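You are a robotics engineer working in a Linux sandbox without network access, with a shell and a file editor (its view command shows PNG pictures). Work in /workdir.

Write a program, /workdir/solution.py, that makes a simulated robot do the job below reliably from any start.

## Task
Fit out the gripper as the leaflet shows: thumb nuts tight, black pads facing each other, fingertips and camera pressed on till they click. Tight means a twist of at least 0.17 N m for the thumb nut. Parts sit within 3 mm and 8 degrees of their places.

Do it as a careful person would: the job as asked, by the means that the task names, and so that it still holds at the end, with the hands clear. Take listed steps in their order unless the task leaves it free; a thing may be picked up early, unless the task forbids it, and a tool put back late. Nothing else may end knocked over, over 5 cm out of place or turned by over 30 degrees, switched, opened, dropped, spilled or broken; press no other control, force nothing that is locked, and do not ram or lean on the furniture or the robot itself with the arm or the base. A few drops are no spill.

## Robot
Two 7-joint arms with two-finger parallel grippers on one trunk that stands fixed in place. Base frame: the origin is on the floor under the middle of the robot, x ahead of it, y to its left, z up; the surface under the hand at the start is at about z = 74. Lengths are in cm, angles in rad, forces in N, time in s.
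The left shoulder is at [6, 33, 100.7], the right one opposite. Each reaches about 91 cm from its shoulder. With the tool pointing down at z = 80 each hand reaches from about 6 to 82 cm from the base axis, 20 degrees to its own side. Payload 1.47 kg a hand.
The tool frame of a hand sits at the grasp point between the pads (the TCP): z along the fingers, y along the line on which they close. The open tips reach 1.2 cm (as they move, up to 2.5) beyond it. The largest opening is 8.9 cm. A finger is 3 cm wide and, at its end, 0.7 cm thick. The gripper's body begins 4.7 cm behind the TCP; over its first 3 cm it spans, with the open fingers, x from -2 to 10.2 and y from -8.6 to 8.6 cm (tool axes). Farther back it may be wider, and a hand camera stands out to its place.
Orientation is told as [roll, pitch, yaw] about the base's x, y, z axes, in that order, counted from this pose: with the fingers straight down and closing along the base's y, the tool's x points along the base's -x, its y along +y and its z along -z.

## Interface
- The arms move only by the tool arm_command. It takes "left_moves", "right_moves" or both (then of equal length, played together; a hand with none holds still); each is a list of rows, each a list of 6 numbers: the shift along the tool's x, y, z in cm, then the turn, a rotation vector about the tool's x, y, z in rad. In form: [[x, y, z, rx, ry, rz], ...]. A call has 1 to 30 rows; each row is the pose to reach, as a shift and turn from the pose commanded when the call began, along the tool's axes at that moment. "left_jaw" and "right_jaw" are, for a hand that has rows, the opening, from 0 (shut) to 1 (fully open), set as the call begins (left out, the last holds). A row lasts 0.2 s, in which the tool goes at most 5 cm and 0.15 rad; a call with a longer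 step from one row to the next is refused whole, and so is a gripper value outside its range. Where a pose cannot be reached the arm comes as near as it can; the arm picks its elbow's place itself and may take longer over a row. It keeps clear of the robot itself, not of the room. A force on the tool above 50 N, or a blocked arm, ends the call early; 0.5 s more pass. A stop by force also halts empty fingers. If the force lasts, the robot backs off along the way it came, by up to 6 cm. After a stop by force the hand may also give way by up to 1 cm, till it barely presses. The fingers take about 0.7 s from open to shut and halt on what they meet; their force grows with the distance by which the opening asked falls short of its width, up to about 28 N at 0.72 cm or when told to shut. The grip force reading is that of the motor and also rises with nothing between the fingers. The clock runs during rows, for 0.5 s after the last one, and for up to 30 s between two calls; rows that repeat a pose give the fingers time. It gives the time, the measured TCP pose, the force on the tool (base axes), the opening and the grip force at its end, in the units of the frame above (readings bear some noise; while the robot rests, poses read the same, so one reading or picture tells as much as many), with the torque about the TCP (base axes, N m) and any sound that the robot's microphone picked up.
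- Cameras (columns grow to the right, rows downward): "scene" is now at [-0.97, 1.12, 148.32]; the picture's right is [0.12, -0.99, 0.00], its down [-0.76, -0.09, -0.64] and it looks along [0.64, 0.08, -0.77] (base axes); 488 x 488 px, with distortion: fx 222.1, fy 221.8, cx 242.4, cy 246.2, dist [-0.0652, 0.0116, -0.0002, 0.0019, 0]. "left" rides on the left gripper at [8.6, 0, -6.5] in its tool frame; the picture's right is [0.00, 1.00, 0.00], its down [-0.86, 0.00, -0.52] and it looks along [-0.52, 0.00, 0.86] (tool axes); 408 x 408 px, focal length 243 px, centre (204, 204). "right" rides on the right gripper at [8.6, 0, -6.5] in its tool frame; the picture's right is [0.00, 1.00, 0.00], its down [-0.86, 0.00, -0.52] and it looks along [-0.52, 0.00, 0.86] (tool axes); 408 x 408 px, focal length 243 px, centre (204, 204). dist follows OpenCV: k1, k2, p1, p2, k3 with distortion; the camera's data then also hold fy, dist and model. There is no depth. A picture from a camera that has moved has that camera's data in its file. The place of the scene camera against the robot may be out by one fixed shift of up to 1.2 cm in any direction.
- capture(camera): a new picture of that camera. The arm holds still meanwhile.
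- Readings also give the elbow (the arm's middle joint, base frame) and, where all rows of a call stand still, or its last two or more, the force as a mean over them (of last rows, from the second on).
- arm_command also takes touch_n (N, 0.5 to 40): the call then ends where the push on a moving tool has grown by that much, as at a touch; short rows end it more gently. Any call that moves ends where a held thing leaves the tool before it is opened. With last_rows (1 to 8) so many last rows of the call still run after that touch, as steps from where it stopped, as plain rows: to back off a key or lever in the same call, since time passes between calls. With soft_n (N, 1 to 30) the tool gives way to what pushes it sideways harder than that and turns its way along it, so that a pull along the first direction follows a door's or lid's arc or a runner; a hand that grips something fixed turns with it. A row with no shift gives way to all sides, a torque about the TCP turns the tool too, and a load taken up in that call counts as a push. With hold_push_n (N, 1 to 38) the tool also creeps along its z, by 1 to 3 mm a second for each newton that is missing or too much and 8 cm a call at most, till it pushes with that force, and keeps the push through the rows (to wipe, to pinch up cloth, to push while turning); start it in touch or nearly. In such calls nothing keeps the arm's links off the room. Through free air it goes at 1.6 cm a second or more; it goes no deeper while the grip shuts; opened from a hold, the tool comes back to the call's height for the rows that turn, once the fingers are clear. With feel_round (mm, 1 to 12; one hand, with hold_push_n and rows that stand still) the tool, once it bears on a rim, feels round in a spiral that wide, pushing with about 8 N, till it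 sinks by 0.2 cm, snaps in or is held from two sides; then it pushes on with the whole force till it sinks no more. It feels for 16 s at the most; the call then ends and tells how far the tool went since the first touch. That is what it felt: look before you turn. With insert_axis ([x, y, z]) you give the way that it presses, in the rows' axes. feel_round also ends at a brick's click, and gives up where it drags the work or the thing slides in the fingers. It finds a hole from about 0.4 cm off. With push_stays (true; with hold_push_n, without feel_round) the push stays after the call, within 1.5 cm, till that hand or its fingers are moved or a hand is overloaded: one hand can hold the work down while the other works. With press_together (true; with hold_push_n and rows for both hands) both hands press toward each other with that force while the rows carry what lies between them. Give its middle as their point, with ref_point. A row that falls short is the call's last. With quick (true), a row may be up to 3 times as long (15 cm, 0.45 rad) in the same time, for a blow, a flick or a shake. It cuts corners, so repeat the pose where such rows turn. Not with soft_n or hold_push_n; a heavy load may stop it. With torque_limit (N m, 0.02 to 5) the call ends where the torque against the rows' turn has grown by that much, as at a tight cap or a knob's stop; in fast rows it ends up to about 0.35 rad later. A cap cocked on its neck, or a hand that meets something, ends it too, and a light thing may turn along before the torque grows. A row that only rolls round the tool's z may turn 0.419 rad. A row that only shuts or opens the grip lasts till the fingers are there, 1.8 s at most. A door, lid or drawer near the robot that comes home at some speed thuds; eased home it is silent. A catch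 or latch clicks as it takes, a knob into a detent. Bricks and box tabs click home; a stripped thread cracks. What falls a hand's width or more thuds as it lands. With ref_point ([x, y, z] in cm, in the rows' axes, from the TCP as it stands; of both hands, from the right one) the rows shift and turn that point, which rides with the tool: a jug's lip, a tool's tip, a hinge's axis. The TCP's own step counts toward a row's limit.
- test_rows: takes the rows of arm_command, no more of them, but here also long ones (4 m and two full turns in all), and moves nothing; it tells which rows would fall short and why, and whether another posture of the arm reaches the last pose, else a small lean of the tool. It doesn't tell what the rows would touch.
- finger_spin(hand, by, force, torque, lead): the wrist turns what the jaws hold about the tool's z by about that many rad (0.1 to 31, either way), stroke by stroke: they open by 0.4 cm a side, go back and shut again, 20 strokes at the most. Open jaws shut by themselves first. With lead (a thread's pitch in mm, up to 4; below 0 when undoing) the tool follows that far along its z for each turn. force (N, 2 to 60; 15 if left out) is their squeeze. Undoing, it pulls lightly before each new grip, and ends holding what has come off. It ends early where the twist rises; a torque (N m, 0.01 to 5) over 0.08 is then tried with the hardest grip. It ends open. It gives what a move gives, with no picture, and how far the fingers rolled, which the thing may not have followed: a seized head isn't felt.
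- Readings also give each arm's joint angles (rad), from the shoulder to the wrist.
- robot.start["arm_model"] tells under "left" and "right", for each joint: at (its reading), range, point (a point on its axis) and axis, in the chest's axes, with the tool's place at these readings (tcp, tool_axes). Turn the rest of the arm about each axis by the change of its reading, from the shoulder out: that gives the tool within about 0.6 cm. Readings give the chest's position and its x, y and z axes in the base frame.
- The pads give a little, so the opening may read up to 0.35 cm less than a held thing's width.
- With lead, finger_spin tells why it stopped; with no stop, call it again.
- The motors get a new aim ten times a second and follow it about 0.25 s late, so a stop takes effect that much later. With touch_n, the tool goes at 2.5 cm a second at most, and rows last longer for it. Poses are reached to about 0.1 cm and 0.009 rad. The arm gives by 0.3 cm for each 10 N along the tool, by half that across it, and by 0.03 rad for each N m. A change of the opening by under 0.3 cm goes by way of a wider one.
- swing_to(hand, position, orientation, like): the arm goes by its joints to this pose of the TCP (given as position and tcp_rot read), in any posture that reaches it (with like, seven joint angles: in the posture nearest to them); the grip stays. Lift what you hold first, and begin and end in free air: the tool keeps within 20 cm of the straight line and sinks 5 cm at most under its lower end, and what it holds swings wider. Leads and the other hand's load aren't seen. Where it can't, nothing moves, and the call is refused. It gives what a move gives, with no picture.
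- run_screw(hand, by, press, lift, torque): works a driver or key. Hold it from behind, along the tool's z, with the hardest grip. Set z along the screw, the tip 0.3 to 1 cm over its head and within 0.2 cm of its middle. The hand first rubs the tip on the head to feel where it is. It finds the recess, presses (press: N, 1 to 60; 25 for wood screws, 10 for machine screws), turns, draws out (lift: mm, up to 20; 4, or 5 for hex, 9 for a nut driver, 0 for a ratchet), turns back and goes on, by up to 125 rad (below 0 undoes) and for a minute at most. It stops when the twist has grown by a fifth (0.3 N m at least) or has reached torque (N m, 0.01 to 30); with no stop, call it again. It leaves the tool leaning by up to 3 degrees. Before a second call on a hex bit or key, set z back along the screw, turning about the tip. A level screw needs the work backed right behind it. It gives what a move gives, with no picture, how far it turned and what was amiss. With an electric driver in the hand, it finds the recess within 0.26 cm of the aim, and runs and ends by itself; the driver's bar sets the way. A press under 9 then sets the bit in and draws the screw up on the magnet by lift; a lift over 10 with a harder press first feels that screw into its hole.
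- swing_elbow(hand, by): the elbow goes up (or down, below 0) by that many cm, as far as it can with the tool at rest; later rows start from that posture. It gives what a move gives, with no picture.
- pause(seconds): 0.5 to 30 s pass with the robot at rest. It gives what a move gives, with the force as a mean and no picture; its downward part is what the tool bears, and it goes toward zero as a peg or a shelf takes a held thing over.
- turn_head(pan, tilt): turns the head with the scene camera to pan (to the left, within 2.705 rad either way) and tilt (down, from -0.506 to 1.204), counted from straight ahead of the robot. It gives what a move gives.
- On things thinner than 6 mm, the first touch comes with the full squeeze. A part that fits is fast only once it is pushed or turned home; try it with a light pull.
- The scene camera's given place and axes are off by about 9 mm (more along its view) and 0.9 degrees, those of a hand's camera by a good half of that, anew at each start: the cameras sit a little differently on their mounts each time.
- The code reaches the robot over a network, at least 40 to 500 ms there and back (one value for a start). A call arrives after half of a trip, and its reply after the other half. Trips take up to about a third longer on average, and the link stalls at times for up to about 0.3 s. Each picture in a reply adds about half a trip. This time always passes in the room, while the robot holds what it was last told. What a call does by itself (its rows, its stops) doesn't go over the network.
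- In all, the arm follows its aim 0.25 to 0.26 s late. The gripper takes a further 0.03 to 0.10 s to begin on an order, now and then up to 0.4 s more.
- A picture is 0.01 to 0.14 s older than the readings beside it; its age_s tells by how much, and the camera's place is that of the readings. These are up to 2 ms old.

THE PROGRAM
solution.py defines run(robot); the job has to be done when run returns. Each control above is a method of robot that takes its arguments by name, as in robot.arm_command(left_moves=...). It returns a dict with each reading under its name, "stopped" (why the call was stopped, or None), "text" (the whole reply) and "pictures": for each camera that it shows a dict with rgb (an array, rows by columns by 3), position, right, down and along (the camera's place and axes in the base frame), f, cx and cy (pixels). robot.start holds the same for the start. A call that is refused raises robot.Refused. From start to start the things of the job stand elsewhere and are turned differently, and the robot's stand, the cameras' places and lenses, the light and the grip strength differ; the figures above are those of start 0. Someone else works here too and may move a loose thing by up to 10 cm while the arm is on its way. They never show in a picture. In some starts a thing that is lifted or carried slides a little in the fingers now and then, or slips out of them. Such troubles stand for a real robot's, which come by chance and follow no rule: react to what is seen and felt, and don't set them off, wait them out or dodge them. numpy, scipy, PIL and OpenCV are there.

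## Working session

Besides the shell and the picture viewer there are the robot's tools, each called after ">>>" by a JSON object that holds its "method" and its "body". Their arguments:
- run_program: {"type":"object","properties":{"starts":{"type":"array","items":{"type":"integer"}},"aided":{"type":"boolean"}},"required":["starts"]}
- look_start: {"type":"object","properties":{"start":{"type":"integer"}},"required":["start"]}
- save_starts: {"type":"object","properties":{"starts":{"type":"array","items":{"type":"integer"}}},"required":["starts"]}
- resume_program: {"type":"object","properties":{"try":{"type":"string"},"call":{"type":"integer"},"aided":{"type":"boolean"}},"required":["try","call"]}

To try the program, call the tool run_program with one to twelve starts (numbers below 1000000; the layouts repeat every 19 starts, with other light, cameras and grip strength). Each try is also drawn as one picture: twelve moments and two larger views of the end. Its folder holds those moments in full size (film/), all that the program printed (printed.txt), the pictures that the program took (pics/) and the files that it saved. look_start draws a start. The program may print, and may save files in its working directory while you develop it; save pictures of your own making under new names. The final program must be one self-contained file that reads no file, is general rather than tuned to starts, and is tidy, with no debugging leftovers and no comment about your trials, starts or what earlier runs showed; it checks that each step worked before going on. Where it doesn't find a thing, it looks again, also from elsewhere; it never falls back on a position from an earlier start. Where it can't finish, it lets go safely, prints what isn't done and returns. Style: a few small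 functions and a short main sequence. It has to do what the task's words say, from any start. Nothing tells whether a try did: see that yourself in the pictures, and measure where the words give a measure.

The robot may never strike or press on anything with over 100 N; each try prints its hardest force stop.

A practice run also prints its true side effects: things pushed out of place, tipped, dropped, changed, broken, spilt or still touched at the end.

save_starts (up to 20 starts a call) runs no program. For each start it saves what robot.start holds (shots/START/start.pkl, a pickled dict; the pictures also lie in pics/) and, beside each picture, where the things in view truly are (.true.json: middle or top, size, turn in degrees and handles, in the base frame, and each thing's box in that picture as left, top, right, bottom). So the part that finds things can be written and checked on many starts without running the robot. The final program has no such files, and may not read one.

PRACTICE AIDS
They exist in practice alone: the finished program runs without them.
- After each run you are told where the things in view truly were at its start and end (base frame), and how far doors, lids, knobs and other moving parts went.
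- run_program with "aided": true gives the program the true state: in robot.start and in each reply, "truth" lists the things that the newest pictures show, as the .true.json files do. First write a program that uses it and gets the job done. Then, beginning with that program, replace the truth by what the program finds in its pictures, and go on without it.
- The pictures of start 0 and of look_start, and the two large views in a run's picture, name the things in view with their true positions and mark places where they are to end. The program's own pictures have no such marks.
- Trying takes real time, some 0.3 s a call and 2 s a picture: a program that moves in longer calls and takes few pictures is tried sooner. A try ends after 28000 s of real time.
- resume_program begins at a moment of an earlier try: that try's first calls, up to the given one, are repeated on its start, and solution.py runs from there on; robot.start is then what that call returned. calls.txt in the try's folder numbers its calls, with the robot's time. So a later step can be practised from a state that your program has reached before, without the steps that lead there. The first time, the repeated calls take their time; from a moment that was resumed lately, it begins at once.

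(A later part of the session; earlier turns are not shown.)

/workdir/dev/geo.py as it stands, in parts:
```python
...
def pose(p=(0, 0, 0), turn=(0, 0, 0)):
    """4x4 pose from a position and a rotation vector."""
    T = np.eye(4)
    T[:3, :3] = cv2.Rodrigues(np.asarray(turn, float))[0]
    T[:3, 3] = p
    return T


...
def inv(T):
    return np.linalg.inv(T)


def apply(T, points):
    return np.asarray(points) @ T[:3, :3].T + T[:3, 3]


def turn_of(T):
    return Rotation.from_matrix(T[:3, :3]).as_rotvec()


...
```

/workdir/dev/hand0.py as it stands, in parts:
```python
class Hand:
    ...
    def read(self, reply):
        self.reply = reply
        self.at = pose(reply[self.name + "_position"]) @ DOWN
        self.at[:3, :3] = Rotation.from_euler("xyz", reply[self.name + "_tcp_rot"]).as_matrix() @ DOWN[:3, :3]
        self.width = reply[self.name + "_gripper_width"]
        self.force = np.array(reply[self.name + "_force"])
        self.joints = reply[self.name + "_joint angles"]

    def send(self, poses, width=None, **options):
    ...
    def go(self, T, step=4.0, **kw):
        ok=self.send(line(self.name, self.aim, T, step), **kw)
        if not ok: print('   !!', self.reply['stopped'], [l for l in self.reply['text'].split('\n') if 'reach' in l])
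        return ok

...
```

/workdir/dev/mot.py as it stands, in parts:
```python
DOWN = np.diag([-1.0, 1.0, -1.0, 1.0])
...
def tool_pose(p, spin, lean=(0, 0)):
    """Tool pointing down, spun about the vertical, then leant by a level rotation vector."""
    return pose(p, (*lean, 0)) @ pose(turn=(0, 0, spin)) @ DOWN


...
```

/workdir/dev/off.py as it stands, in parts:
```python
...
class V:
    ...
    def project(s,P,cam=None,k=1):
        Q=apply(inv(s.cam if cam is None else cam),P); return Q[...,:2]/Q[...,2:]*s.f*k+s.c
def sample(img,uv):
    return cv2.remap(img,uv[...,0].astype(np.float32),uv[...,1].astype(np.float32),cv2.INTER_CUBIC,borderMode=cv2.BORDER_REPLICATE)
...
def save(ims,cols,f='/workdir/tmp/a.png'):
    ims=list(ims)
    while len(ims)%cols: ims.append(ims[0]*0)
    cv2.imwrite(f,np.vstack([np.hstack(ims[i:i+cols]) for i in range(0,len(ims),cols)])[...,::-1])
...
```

View /workdir/tmp/a.png

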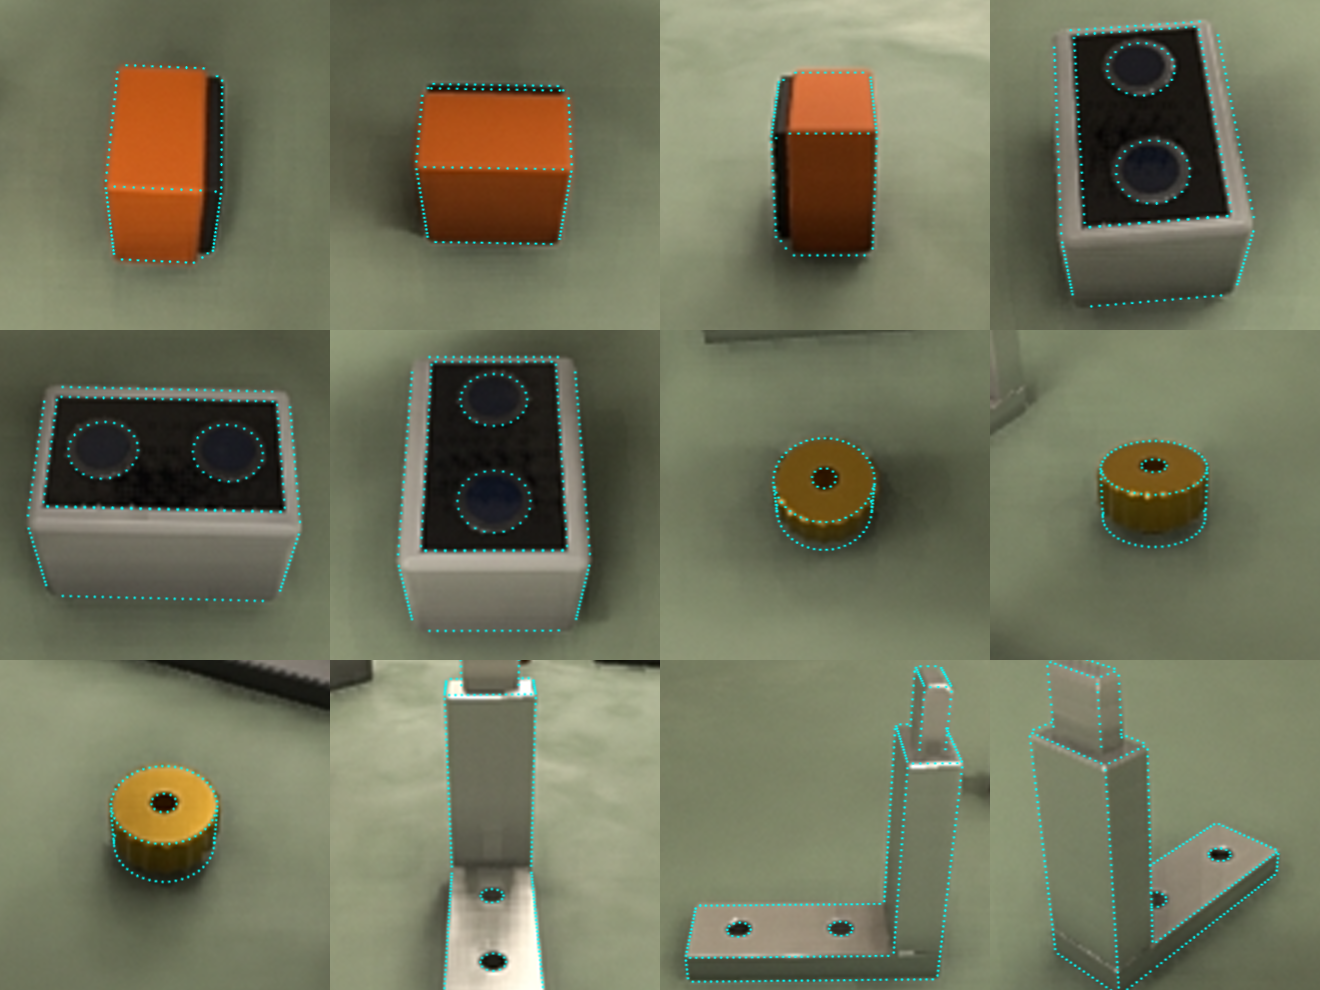

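```bash
cd /workdir/dev; cat > f6.py <<'E'
from off import *
exec(open('mot.py').read())
p=pickle.load(open('/workdir/tmp/par3.pkl','rb')); ims=[]
for n,spin,ax in (('028',4.71,1),('032',4.71,1),('018',3.14,0)):
    v=V(f'/workdir/runs/006_start16/pics/{n}_right.png'); v.cam=v.nom@pose([p['right%d'%i] for i in range(3)],[p['right%d'%i] for i in range(3,6)])
    T=tool_pose([48.1,11.9,88],spin); s=30
    a,z=np.meshgrid(np.arange(-10,10,1/s) if ax else np.arange(-8,12,1/s),np.arange(-22,4,1/s)); P=np.zeros(a.shape+(3,)); P[...,ax]=a; P[...,2]=z
    im=sample(((v.rgb/255.)**.6*255).astype(np.uint8),v.project(apply(T,P)))
    for k in range(0,21): im[:,min(k*s,im.shape[1]-1)]=im[:,min(k*s,im.shape[1]-1)]*.6+np.array([0,100,100] if k!=(10 if ax else 8) else [100,0,0])
    for k in range(0,26): im[k*s]=im[k*s]*.6+np.array([0,100,100] if k!=22 else [100,0,0])
    ims.append(im)
save(ims,3)
E
python3 f6.py
```

```text
(no output)
```

View /workdir/tmp/a.png

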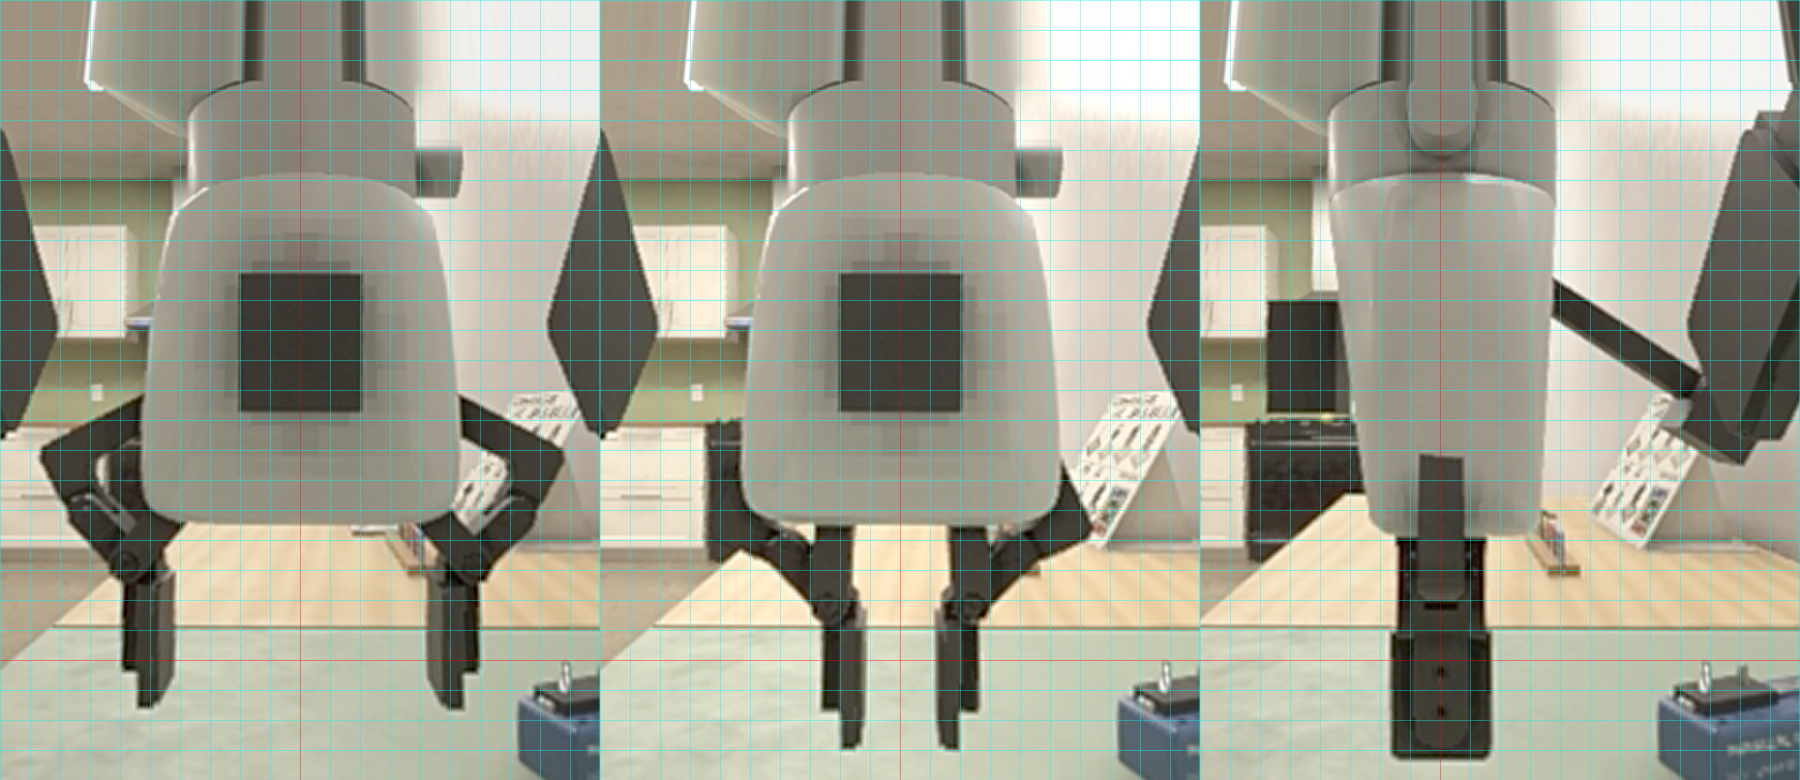

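```bash
cd /workdir/dev; python3 - <<'E'
from off import *
import re
exec(open('mot.py').read())
fs=[f for f in sorted(glob.glob('/workdir/runs/005_start16/pics/*.png')) if '/000' not in f]
ls=[l for l in open('/workdir/runs/005_start16/printed.txt') if re.match('(stand|plate|body|tip|cam|nut|finger) (left|right)',l)]
np.set_printoptions(suppress=True,precision=3,linewidth=200)
for f,l in list(zip(fs,ls))[:28]:
    g=re.findall(r'\[[^\]]*\]',l); cmd=np.array(g[0][1:-1].split(),float); a=[eval(x) for x in g[1:]]
    T=np.eye(4); T[:3,:3]=Rotation.from_euler('xyz',a[1]).as_matrix(); T[:3,3]=a[0]; T=T@DOWN
    v=V(f); D=inv(T)@v.tool
    print(v.hand,'pic-read(tool)',D[:3,3],turn_of(D),'| read-cmd',T[:3,3]-cmd,'pic-cmd',v.tool[:3,3]-cmd)
for s in range(8):
  d=pickle.load(open(f'/workdir/shots/{s}/start.pkl','rb'))
  for h in ('left','right'):
    T=pose(d[h+'_position'])@DOWN; D=inv(T)@V(f'/workdir/shots/{s}/pics/000_{h}.png').tool; print(s,h,D[:3,3],turn_of(D),d[h+'_tcp_rot'])
E
```

```text
left pic-read(tool) [0.101 0.143 0.008] [ 0.    -0.001 -0.   ] | read-cmd [-0.03 -0.14  0.05] pic-cmd [-0.131  0.003  0.042]
left pic-read(tool) [0.063 0.129 0.017] [ 0.001 -0.001 -0.001] | read-cmd [-3.07 -0.02  2.24] pic-cmd [-3.135  0.109  2.237]
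left pic-read(tool) [-0.077  0.048 -0.002] [-0.    -0.001 -0.001] | read-cmd [ 0.1   0.06 -0.03] pic-cmd [ 0.052  0.137 -0.028]
left pic-read(tool) [-0.025 -0.139 -0.017] [ 0.001 -0.003  0.   ] | read-cmd [0.07 0.08 0.02] pic-cmd [0.045 0.219 0.037]
left pic-read(tool) [ 0.191 -0.011  0.001] [ 0.001 -0.     0.001] | read-cmd [-0.02 -0.05  0.04] pic-cmd [-0.03   0.141  0.039]
left pic-read(tool) [ 0.185 -0.023  0.038] [ 0.001 -0.001 -0.001] | read-cmd [ 0.03 -0.13  0.06] pic-cmd [ 0.009  0.03  -0.04 ]
left pic-read(tool) [ 0.167 -0.074  0.028] [-0.    -0.001 -0.002] | read-cmd [-0.03 -0.16 -0.08] pic-cmd [-0.102  0.007 -0.109]
left pic-read(tool) [-0.047 -0.138  0.038] [ 0.    -0.001 -0.   ] | read-cmd [ 0.01 -0.12 -0.11] pic-cmd [-0.037  0.019 -0.148]
left pic-read(tool) [-0.144  0.072  0.002] [-0.001 -0.001  0.002] | read-cmd [-0.02 -0.08 -0.08] pic-cmd [-0.092  0.063 -0.082]
left pic-read(tool) [ 0.049  0.129 -0.008] [-0.    -0.001 -0.002] | read-cmd [ 0.07 -0.1  -0.09] pic-cmd [ 0.021  0.029 -0.082]
left pic-read(tool) [0.083 0.144 0.041] [ 0.001 -0.002 -0.001] | read-cmd [ 0.    0.1  -0.08] pic-cmd [-0.093  0.244 -0.082]
left pic-read(tool) [ 0.028  0.196 -0.002] [-0.001 -0.004 -0.001] | read-cmd [-0.06  0.02  0.03] pic-cmd [-0.089  0.216  0.032]
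left pic-read(tool) [ 0.071  0.147 -0.012] [-0.    -0.001 -0.001] | read-cmd [-2.11 -0.39  0.2 ] pic-cmd [-2.202 -0.257  0.226]
left pic-read(tool) [-0.122 -0.075 -0.045] [ 0.001 -0.002 -0.001] | read-cmd [-0.06 -0.02  0.  ] pic-cmd [-0.033  0.121  0.045]
left pic-read(tool) [-0.13   0.018  0.065] [-0.    -0.001 -0.   ] | read-cmd [-0.14 -0.14 -0.12] pic-cmd [-0.207 -0.01  -0.121]
left pic-read(tool) [-0.106  0.017  0.081] [ 0.001 -0.002  0.001] | read-cmd [ 0.87 -6.38 -1.09] pic-cmd [ 0.809 -6.263 -1.116]
left pic-read(tool) [-0.128 -0.029  0.077] [-0.001 -0.001 -0.   ] | read-cmd [ 2.43 -6.67 -1.07] pic-cmd [ 2.374 -6.529 -1.085]
left pic-read(tool) [ 0.156 -0.003 -0.049] [-0.    -0.001 -0.   ] | read-cmd [-0.23  0.1  -6.17] pic-cmd [-0.288  0.25  -6.195]
right pic-read(tool) [-0.092 -0.015  0.028] [-0.001 -0.     0.001] | read-cmd [-0.01 -0.08 -0.06] pic-cmd [ 0.082 -0.095 -0.088]
right pic-read(tool) [-0.046 -0.029 -0.069] [-0.    -0.003 -0.001] | read-cmd [ 0.11 -0.28 -0.02] pic-cmd [ 0.153 -0.248  0.049]
right pic-read(tool) [-0.04  -0.095 -0.059] [-0.001 -0.003 -0.001] | read-cmd [1.55 1.03 0.  ] pic-cmd [1.653 1.033 0.06 ]
right pic-read(tool) [-0.052 -0.097 -0.058] [-0.001 -0.003 -0.001] | read-cmd [0.12 2.35 4.05] pic-cmd [0.23  2.363 4.108]
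right pic-read(tool) [-0.036 -0.061 -0.047] [-0.001 -0.002 -0.001] | read-cmd [8.37 7.13 7.08] pic-cmd [8.44  7.142 7.127]
right pic-read(tool) [-0.036 -0.063 -0.047] [-0.001 -0.002 -0.001] | read-cmd [9.73 5.75 7.08] pic-cmd [9.801 5.761 7.127]
right pic-read(tool) [-0.037 -0.111 -0.073] [-0.001 -0.001  0.001] | read-cmd [8.02 4.23 6.83] pic-cmd [8.137 4.225 6.903]
right pic-read(tool) [-0.074  0.022 -0.047] [-0.    -0.002  0.001] | read-cmd [-0.14  0.1  -0.21] pic-cmd [-0.067  0.121 -0.162]
right pic-read(tool) [-0.059  0.014 -0.066] [-0.    -0.003 -0.001] | read-cmd [-0.01  0.38 -0.16] pic-cmd [ 0.05   0.394 -0.094]
right pic-read(tool) [-0.041 -0.053 -0.085] [-0.001 -0.001  0.   ] | read-cmd [-0.16 -0.24  0.58] pic-cmd [-0.093 -0.243  0.665]
0 left [-0.01  -0.123  0.02 ] [0.002 0.    0.   ] [0.0, 0.0, 0.0]
0 right [ 0.13  -0.009 -0.049] [ 0.002  0.    -0.   ] [0.0, 0.0, 0.0]
1 left [-0.008 -0.107 -0.003] [ 0.001 -0.003 -0.001] [0.0, 0.0, 0.0]
1 right [ 0.173  0.047 -0.012] [ 0.001 -0.003 -0.001] [0.0, 0.0, 0.0]
2 left [0.151 0.033 0.005] [ 0.    -0.003  0.001] [0.0, 0.0, 0.0]
2 right [-0.031  0.101 -0.098] [ 0.001 -0.003  0.   ] [0.0, 0.0, 0.0]
3 left [-0.146 -0.052  0.022] [ 0.    -0.001  0.001] [0.0, 0.0, 0.0]
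3 right [ 0.094 -0.11  -0.068] [ 0.    -0.001  0.001] [0.001, 0.0, 0.0]
4 left [-0.014  0.169  0.035] [-0.    -0.001 -0.001] [0.0, 0.0, 0.0]
4 right [-0.064 -0.041 -0.065] [-0.    -0.001 -0.001] [0.0, 0.0, 0.0]
5 left [-0.013  0.129  0.006] [ 0. -0.  0.] [0.0, 0.0, 0.0]
5 right [-0.063 -0.067 -0.044] [ 0.001 -0.     0.   ] [0.0, 0.0, 0.0]
6 left [-0.106 -0.077  0.052] [ 0.    -0.001  0.001] [0.0, 0.0, 0.0]
6 right [ 0.105 -0.093 -0.047] [ 0.    -0.001  0.   ] [0.0, 0.0, 0.0]
7 left [ 0.045 -0.151  0.043] [ 0.001 -0.001  0.001] [0.0, 0.0, 0.0]
7 right [ 0.136  0.001 -0.046] [ 0.001 -0.001  0.   ] [0.0, 0.0, 0.0]
```

```bash
cd /workdir/dev; cat > e3.py <<'E'
def run(robot):
    np.set_printoptions(suppress=True,precision=3,linewidth=200)
    L=Hand(robot,'left')
    T=tool_pose([64,5,92],0.5); L.go(T)
    def show(tag):
        print(tag,'read-aim',L.at[:3,3]-L.aim[:3,3],turn_of(L.at@inv(L.aim)),'F',L.force,L.reply['left_torque'],L.reply['time'])
    show('first')
    for i in range(4): L.send([L.aim]); show('zero')
    L.read(robot.pause(seconds=1)); show('pause')
    for i in range(6): L.send([pose([0,.03,0])@L.aim]); show('y+.03')
    for i in range(4): L.send([pose([0,-.1,0])@L.aim]); show('y-.1')
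    for i in range(5): L.send([pose([0,0,-.5])@L.aim]); show('z-.5')
    for i in range(3): L.send([pose([0,0,-.5])@L.aim],touch_n=4); show('z-.5 touch')
    for i in range(3):
        L.send([pose([0,0,2])@L.aim]); show('z+2'); L.send([pose([0,0,-1])@L.aim,pose([0,0,-2])@L.aim,pose([0,0,-2])@L.aim,pose([0,0,-2])@L.aim]); show('z-2 hold')
    print(L.reply['truth'])
    r=robot.capture(camera='left'); print(r.keys(), r['text'], r.get('truth'))
E
cat geo.py mot.py hand0.py e3.py > ../solution.py
```

```text
(no output)
```

>>> {"method": "run_program", "body": {"starts": [16], "aided": true}}

```text
start 16: the program ran to its end; ended at 29 s after 31 calls; force stops 0; side effects: none; picture: runs/007_start16/film.png
truly, at the start (base frame, cm): camera plate middle [51.1, 20.2, 74.8], turned -178.0 degrees; gripper body middle [68.9, 30.3, 78.1], turned -160.0 degrees; gripper finger middle [71.6, -13.0, 77.6], turned 95.0 degrees; gripper finger middle [57.3, -29.8, 77.6], turned -76.0 degrees; thumb nut middle [56.0, 6.6, 74.7], turned 111.0 degrees; fingertip middle [46.8, -24.1, 75.4], turned 157.0 degrees; thumb nut middle [64.7, -13.5, 74.7], turned -42.0 degrees; fingertip middle [52.9, -7.4, 75.4], turned 24.0 degrees; wrist camera middle [44.7, -12.2, 75.4], turned -38.0 degrees; plate rest middle [58.8, 18.5, 74.7], turned -90.0 degrees
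truly, at the end (base frame, cm): camera plate middle [51.1, 20.2, 74.8], turned -178.0 degrees; gripper body middle [68.9, 30.3, 78.1], turned -160.0 degrees; gripper finger middle [71.6, -13.0, 77.6], turned 95.0 degrees; gripper finger middle [57.3, -29.8, 77.6], turned -76.0 degrees; thumb nut middle [56.0, 6.6, 74.7], turned 111.0 degrees; fingertip middle [46.8, -24.1, 75.4], turned 157.0 degrees; thumb nut middle [64.7, -13.5, 74.7], turned -42.0 degrees; fingertip middle [52.9, -7.4, 75.4], turned 24.0 degrees; wrist camera middle [44.7, -12.2, 75.4], turned -38.0 degrees; plate rest middle [58.8, 18.5, 74.7], turned -90.0 degrees; gripper leaflet middle [90.7, 1.0, 87.3], turned -90.0 degrees
t_top_z': [74.0, 81.3]}, {'name': 'thumb nut', 'centre': [56.0, 6.6, 74.7], 'size': [2.4, 2.4, 1.4], 'yaw': 111.0, 'tilt': 0, 'foot_top_z': [74.0, 75.4]}, {'name': 'fingertip', 'centre': [46.8, -24.1, 75.4], 'size': [1.9, 2.6, 2.8], 'yaw': 157.0, 'tilt': 0, 'foot_top_z': [74.0, 76.8]}, {'name': 'thumb nut', 'centre': [64.7, -13.5, 74.7], 'size': [2.4, 2.4, 1.4], 'yaw': -42.0, 'tilt': 0, 'foot_top_z': [74.0, 75.4]}, {'name': 'fingertip', 'centre': [52.9, -7.4, 75.4], 'size': [1.9, 2.6, 2.8], 'yaw': 24.0, 'tilt': 0, 'foot_top_z': [74.0, 76.8]}, {'name': 'wrist camera', 'centre': [44.7, -12.2, 75.4], 'size': [4.4, 3.0, 2.8], 'yaw': -38.0, 'tilt': 0, 'foot_top_z': [74.0, 76.8]}, {'name': 'plate rest', 'centre': [58.8, 18.5, 74.7], 'size': [8.0, 8.2, 1.4], 'yaw': -90.0, 'tilt': 0, 'foot_top_z': [74.0, 75.4]}, {'name': 'gripper leaflet', 'centre': [90.7, 1.0, 87.3], 'size': [42.0, 19.3, 26.5], 'yaw': -90.0, 'tilt': 0, 'foot_top_z': [74.0, 100.5]}]
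dict_keys(['stopped', 'text', 'taken', 'truth', 'pictures']) taken [{'name': 'camera plate', 'centre': [51.1, 20.2, 74.8], 'size': [5.6, 11.6, 1.6], 'yaw': -178.0, 'tilt': 0, 'foot_top_z': [74.0, 75.6]}, {'name': 'gripper body', 'centre': [68.9, 30.3, 78.1], 'size': [16.0, 5.0, 8.3], 'yaw': -160.0, 'tilt': 0, 'foot_top_z': [74.0, 82.3]}, {'name': 'gripper finger', 'centre': [71.6, -13.0, 77.6], 'size': [6.2, 2.2, 7.3], 'yaw': 95.0, 'tilt': 0, 'foot_top_z': [74.0, 81.3]}, {'name': 'gripper finger', 'centre': [57.3, -29.8, 77.6], 'size': [6.2, 2.2, 7.3], 'yaw': -76.0, 'tilt': 0, 'foot_top_z': [74.0, 81.3]}, {'name': 'thumb nut', 'centre': [56.0, 6.6, 74.7], 'size': [2.4, 2.4, 1.4], 'yaw': 111.0, 'tilt': 0, 'foot_top_z': [74.0, 75.4]}, {'name': 'fingertip', 'centre': [46.8, -24.1, 75.4], 'size': [1.9, 2.6, 2.8], 'yaw': 157.0, 'tilt': 0, 'foot_top_z': [74.0, 76.8]}, {'name': 'thumb nut', 'centre': [64.7, -13.5, 74.7], 'size': [2.4, 2.4, 1.4], 'yaw': -42.0, 'tilt': 0, 'foot_top_z': [74.0, 75.4]}, {'name': 'fingertip', 'centre': [52.9, -7.4, 75.4], 'size': [1.9, 2.6, 2.8], 'yaw': 24.0, 'tilt': 0, 'foot_top_z': [74.0, 76.8]}, {'name': 'wrist camera', 'centre': [44.7, -12.2, 75.4], 'size': [4.4, 3.0, 2.8], 'yaw': -38.0, 'tilt': 0, 'foot_top_z': [74.0, 76.8]}, {'name': 'plate rest', 'centre': [58.8, 18.5, 74.7], 'size': [8.0, 8.2, 1.4], 'yaw': -90.0, 'tilt': 0, 'foot_top_z': [74.0, 75.4]}, {'name': 'gripper leaflet', 'centre': [90.7, 1.0, 87.3], 'size': [42.0, 19.3, 26.5], 'yaw': -90.0, 'tilt': 0, 'foot_top_z': [74.0, 100.5]}]
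```

```bash
cd /workdir; ls; ls runs dev; cut -c1-200 runs/007_start16/printed.txt | head -50
```

```text
dev
pics
runs
shots
solution.py
start0
tmp
dev:
base.py
crop.py
e1.py
e2.py
e3.py
f1.py
f2.py
f3.py
f4.py
f5.py
f6.py
geo.py
hand0.py
mont.py
mot.py
off.py
tri.py

runs:
002_start1
003_start16
004_start16
005_start16
006_start16
007_start16
first read-aim [ 0.   -0.17  0.14] [ 0.001  0.002 -0.001] F [-0.6  0.2  0.1] [0.0, 0.01, -0.02] 2.7
zero read-aim [-0.02 -0.16  0.06] [ 0.001  0.002 -0.001] F [-0.2  0.5  0.1] [0.01, -0.01, 0.0] 4.2
zero read-aim [-0.01 -0.16  0.06] [ 0.001  0.002 -0.001] F [ 0.1  0.3 -0.1] [-0.01, -0.04, 0.02] 5.0
zero read-aim [-0.01 -0.16  0.06] [ 0.001  0.002 -0.001] F [ 0.1 -0.5  0.4] [-0.03, 0.01, 0.01] 5.8
zero read-aim [-0.01 -0.16  0.06] [ 0.001  0.002 -0.001] F [-0.5  0.1  0.5] [0.01, 0.0, 0.0] 6.6
pause read-aim [-0.01 -0.16  0.06] [ 0.001  0.002 -0.001] F [0.1 0.6 0.2] [0.03, 0.0, -0.02] 8.1
y+.03 read-aim [ 0.07 -0.07  0.06] [ 0.001  0.002 -0.001] F [-0.8 -0.6  0.2] [0.02, 0.0, -0.01] 8.9
y+.03 read-aim [ 0.01 -0.04  0.02] [ 0.001  0.002 -0.001] F [ 0.1 -0.3 -0.3] [0.0, 0.0, 0.01] 9.7
y+.03 read-aim [ 0.01 -0.07  0.01] [ 0.001  0.002 -0.001] F [0.6 0.1 0.7] [0.02, 0.01, -0.02] 10.5
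y+.03 read-aim [ 0.01 -0.11  0.02] [ 0.001  0.002 -0.001] F [-0.5 -0.2 -0.3] [0.01, 0.01, 0.0] 11.3
y+.03 read-aim [-0.1  -0.05  0.03] [ 0.001  0.002 -0.001] F [ 0.3 -0.5  1. ] [-0.02, 0.02, 0.03] 12.0
y+.03 read-aim [-0.1  -0.07  0.01] [ 0.001  0.002 -0.001] F [ 0.4 -0.3 -0.2] [-0.02, -0.01, 0.02] 12.8
y-.1 read-aim [-0.1   0.03  0.02] [ 0.001  0.002 -0.001] F [ 0.2 -0.4 -0.9] [0.02, 0.0, 0.0] 13.6
y-.1 read-aim [-0.1   0.04 -0.01] [ 0.001  0.002 -0.001] F [-0.1  0.2  0.5] [0.01, -0.03, 0.03] 14.3
y-.1 read-aim [-0.1   0.01 -0.01] [ 0.001  0.002 -0.001] F [ 0.6 -0.4  0. ] [-0.03, 0.02, -0.03] 15.2
y-.1 read-aim [-0.08 -0.04 -0.02] [ 0.001  0.002 -0.001] F [ 1.1 -0.1 -0.1] [0.01, 0.03, 0.0] 15.9
z-.5 read-aim [-0.05 -0.05  0.04] [ 0.001  0.002 -0.001] F [-0.2 -1.  -0.4] [0.05, -0.01, -0.01] 16.7
z-.5 read-aim [-0.13 -0.04 -0.04] [ 0.001  0.002 -0.001] F [0.2 0.7 0.5] [0.0, 0.01, 0.02] 17.5
z-.5 read-aim [-0.04 -0.05 -0.02] [ 0.001  0.002 -0.001] F [-0.2  1.1 -0.4] [-0.02, 0.02, 0.01] 18.3
z-.5 read-aim [-0.01  0.03  0.03] [ 0.001  0.002 -0.001] F [ 0.6 -0.1 -0.2] [0.01, -0.01, -0.05] 19.0
z-.5 read-aim [-0.02  0.05 -0.06] [ 0.001  0.002 -0.001] F [ 0.1 -0.5 -0.4] [-0.03, 0.01, 0.01] 19.8
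z-.5 touch read-aim [-0.02 -0.05 -0.04] [ 0.001  0.002 -0.001] F [-0.4  0.1  0.8] [-0.01, 0.0, 0.0] 20.6
z-.5 touch read-aim [-0.11 -0.07 -0.06] [ 0.001  0.002 -0.001] F [ 0.  -0.2 -0.2] [-0.02, -0.04, 0.01] 21.4
z-.5 touch read-aim [-0.09 -0.    0.02] [ 0.001  0.002 -0.001] F [ 0.4  0.7 -0.5] [0.0, 0.0, 0.0] 22.1
z+2 read-aim [-0.16  0.07  0.05] [ 0.     0.    -0.001] F [-0.5 -0.4  1.7] [0.01, 0.02, 0.0] 23.1
z-2 hold read-aim [-0.16  0.02  0.01] [ 0.001  0.002 -0.001] F [ 1.1 -0.4  0.1] [-0.02, 0.03, 0.01] 24.4
z+2 read-aim [-0.11  0.05 -0.07] [ 0.001  0.002 -0.001] F [-0.2  0.5  0.4] [-0.02, 0.0, -0.01] 25.4
z-2 hold read-aim [-0.12 -0.07  0.  ] [ 0.001  0.002 -0.001] F [-0.3 -0.1 -0.2] [0.0, -0.03, -0.01] 26.8
z+2 read-aim [-0.08 -0.06 -0.02] [ 0.001  0.002 -0.001] F [ 0.3 -0.8 -0.3] [0.01, -0.02, 0.0] 27.5
z-2 hold read-aim [-0.06 -0.06 -0.06] [ 0.001  0.002 -0.001] F [-0.7 -0.2  0.2] [0.04, 0.01, -0.03] 28.9
[{'name': 'camera plate', 'centre': [51.1, 20.2, 74.8], 'size': [5.6, 11.6, 1.6], 'yaw': -178.0, 'tilt': 0, 'foot_top_z': [74.0, 75.6]}, {'name': 'gripper body', 'centre': [68.9, 30.3, 78.1], 'size': 
dict_keys(['stopped', 'text', 'taken', 'truth', 'pictures']) taken [{'name': 'camera plate', 'centre': [51.1, 20.2, 74.8], 'size': [5.6, 11.6, 1.6], 'yaw': -178.0, 'tilt': 0, 'foot_top_z': [74.0, 75.6
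```

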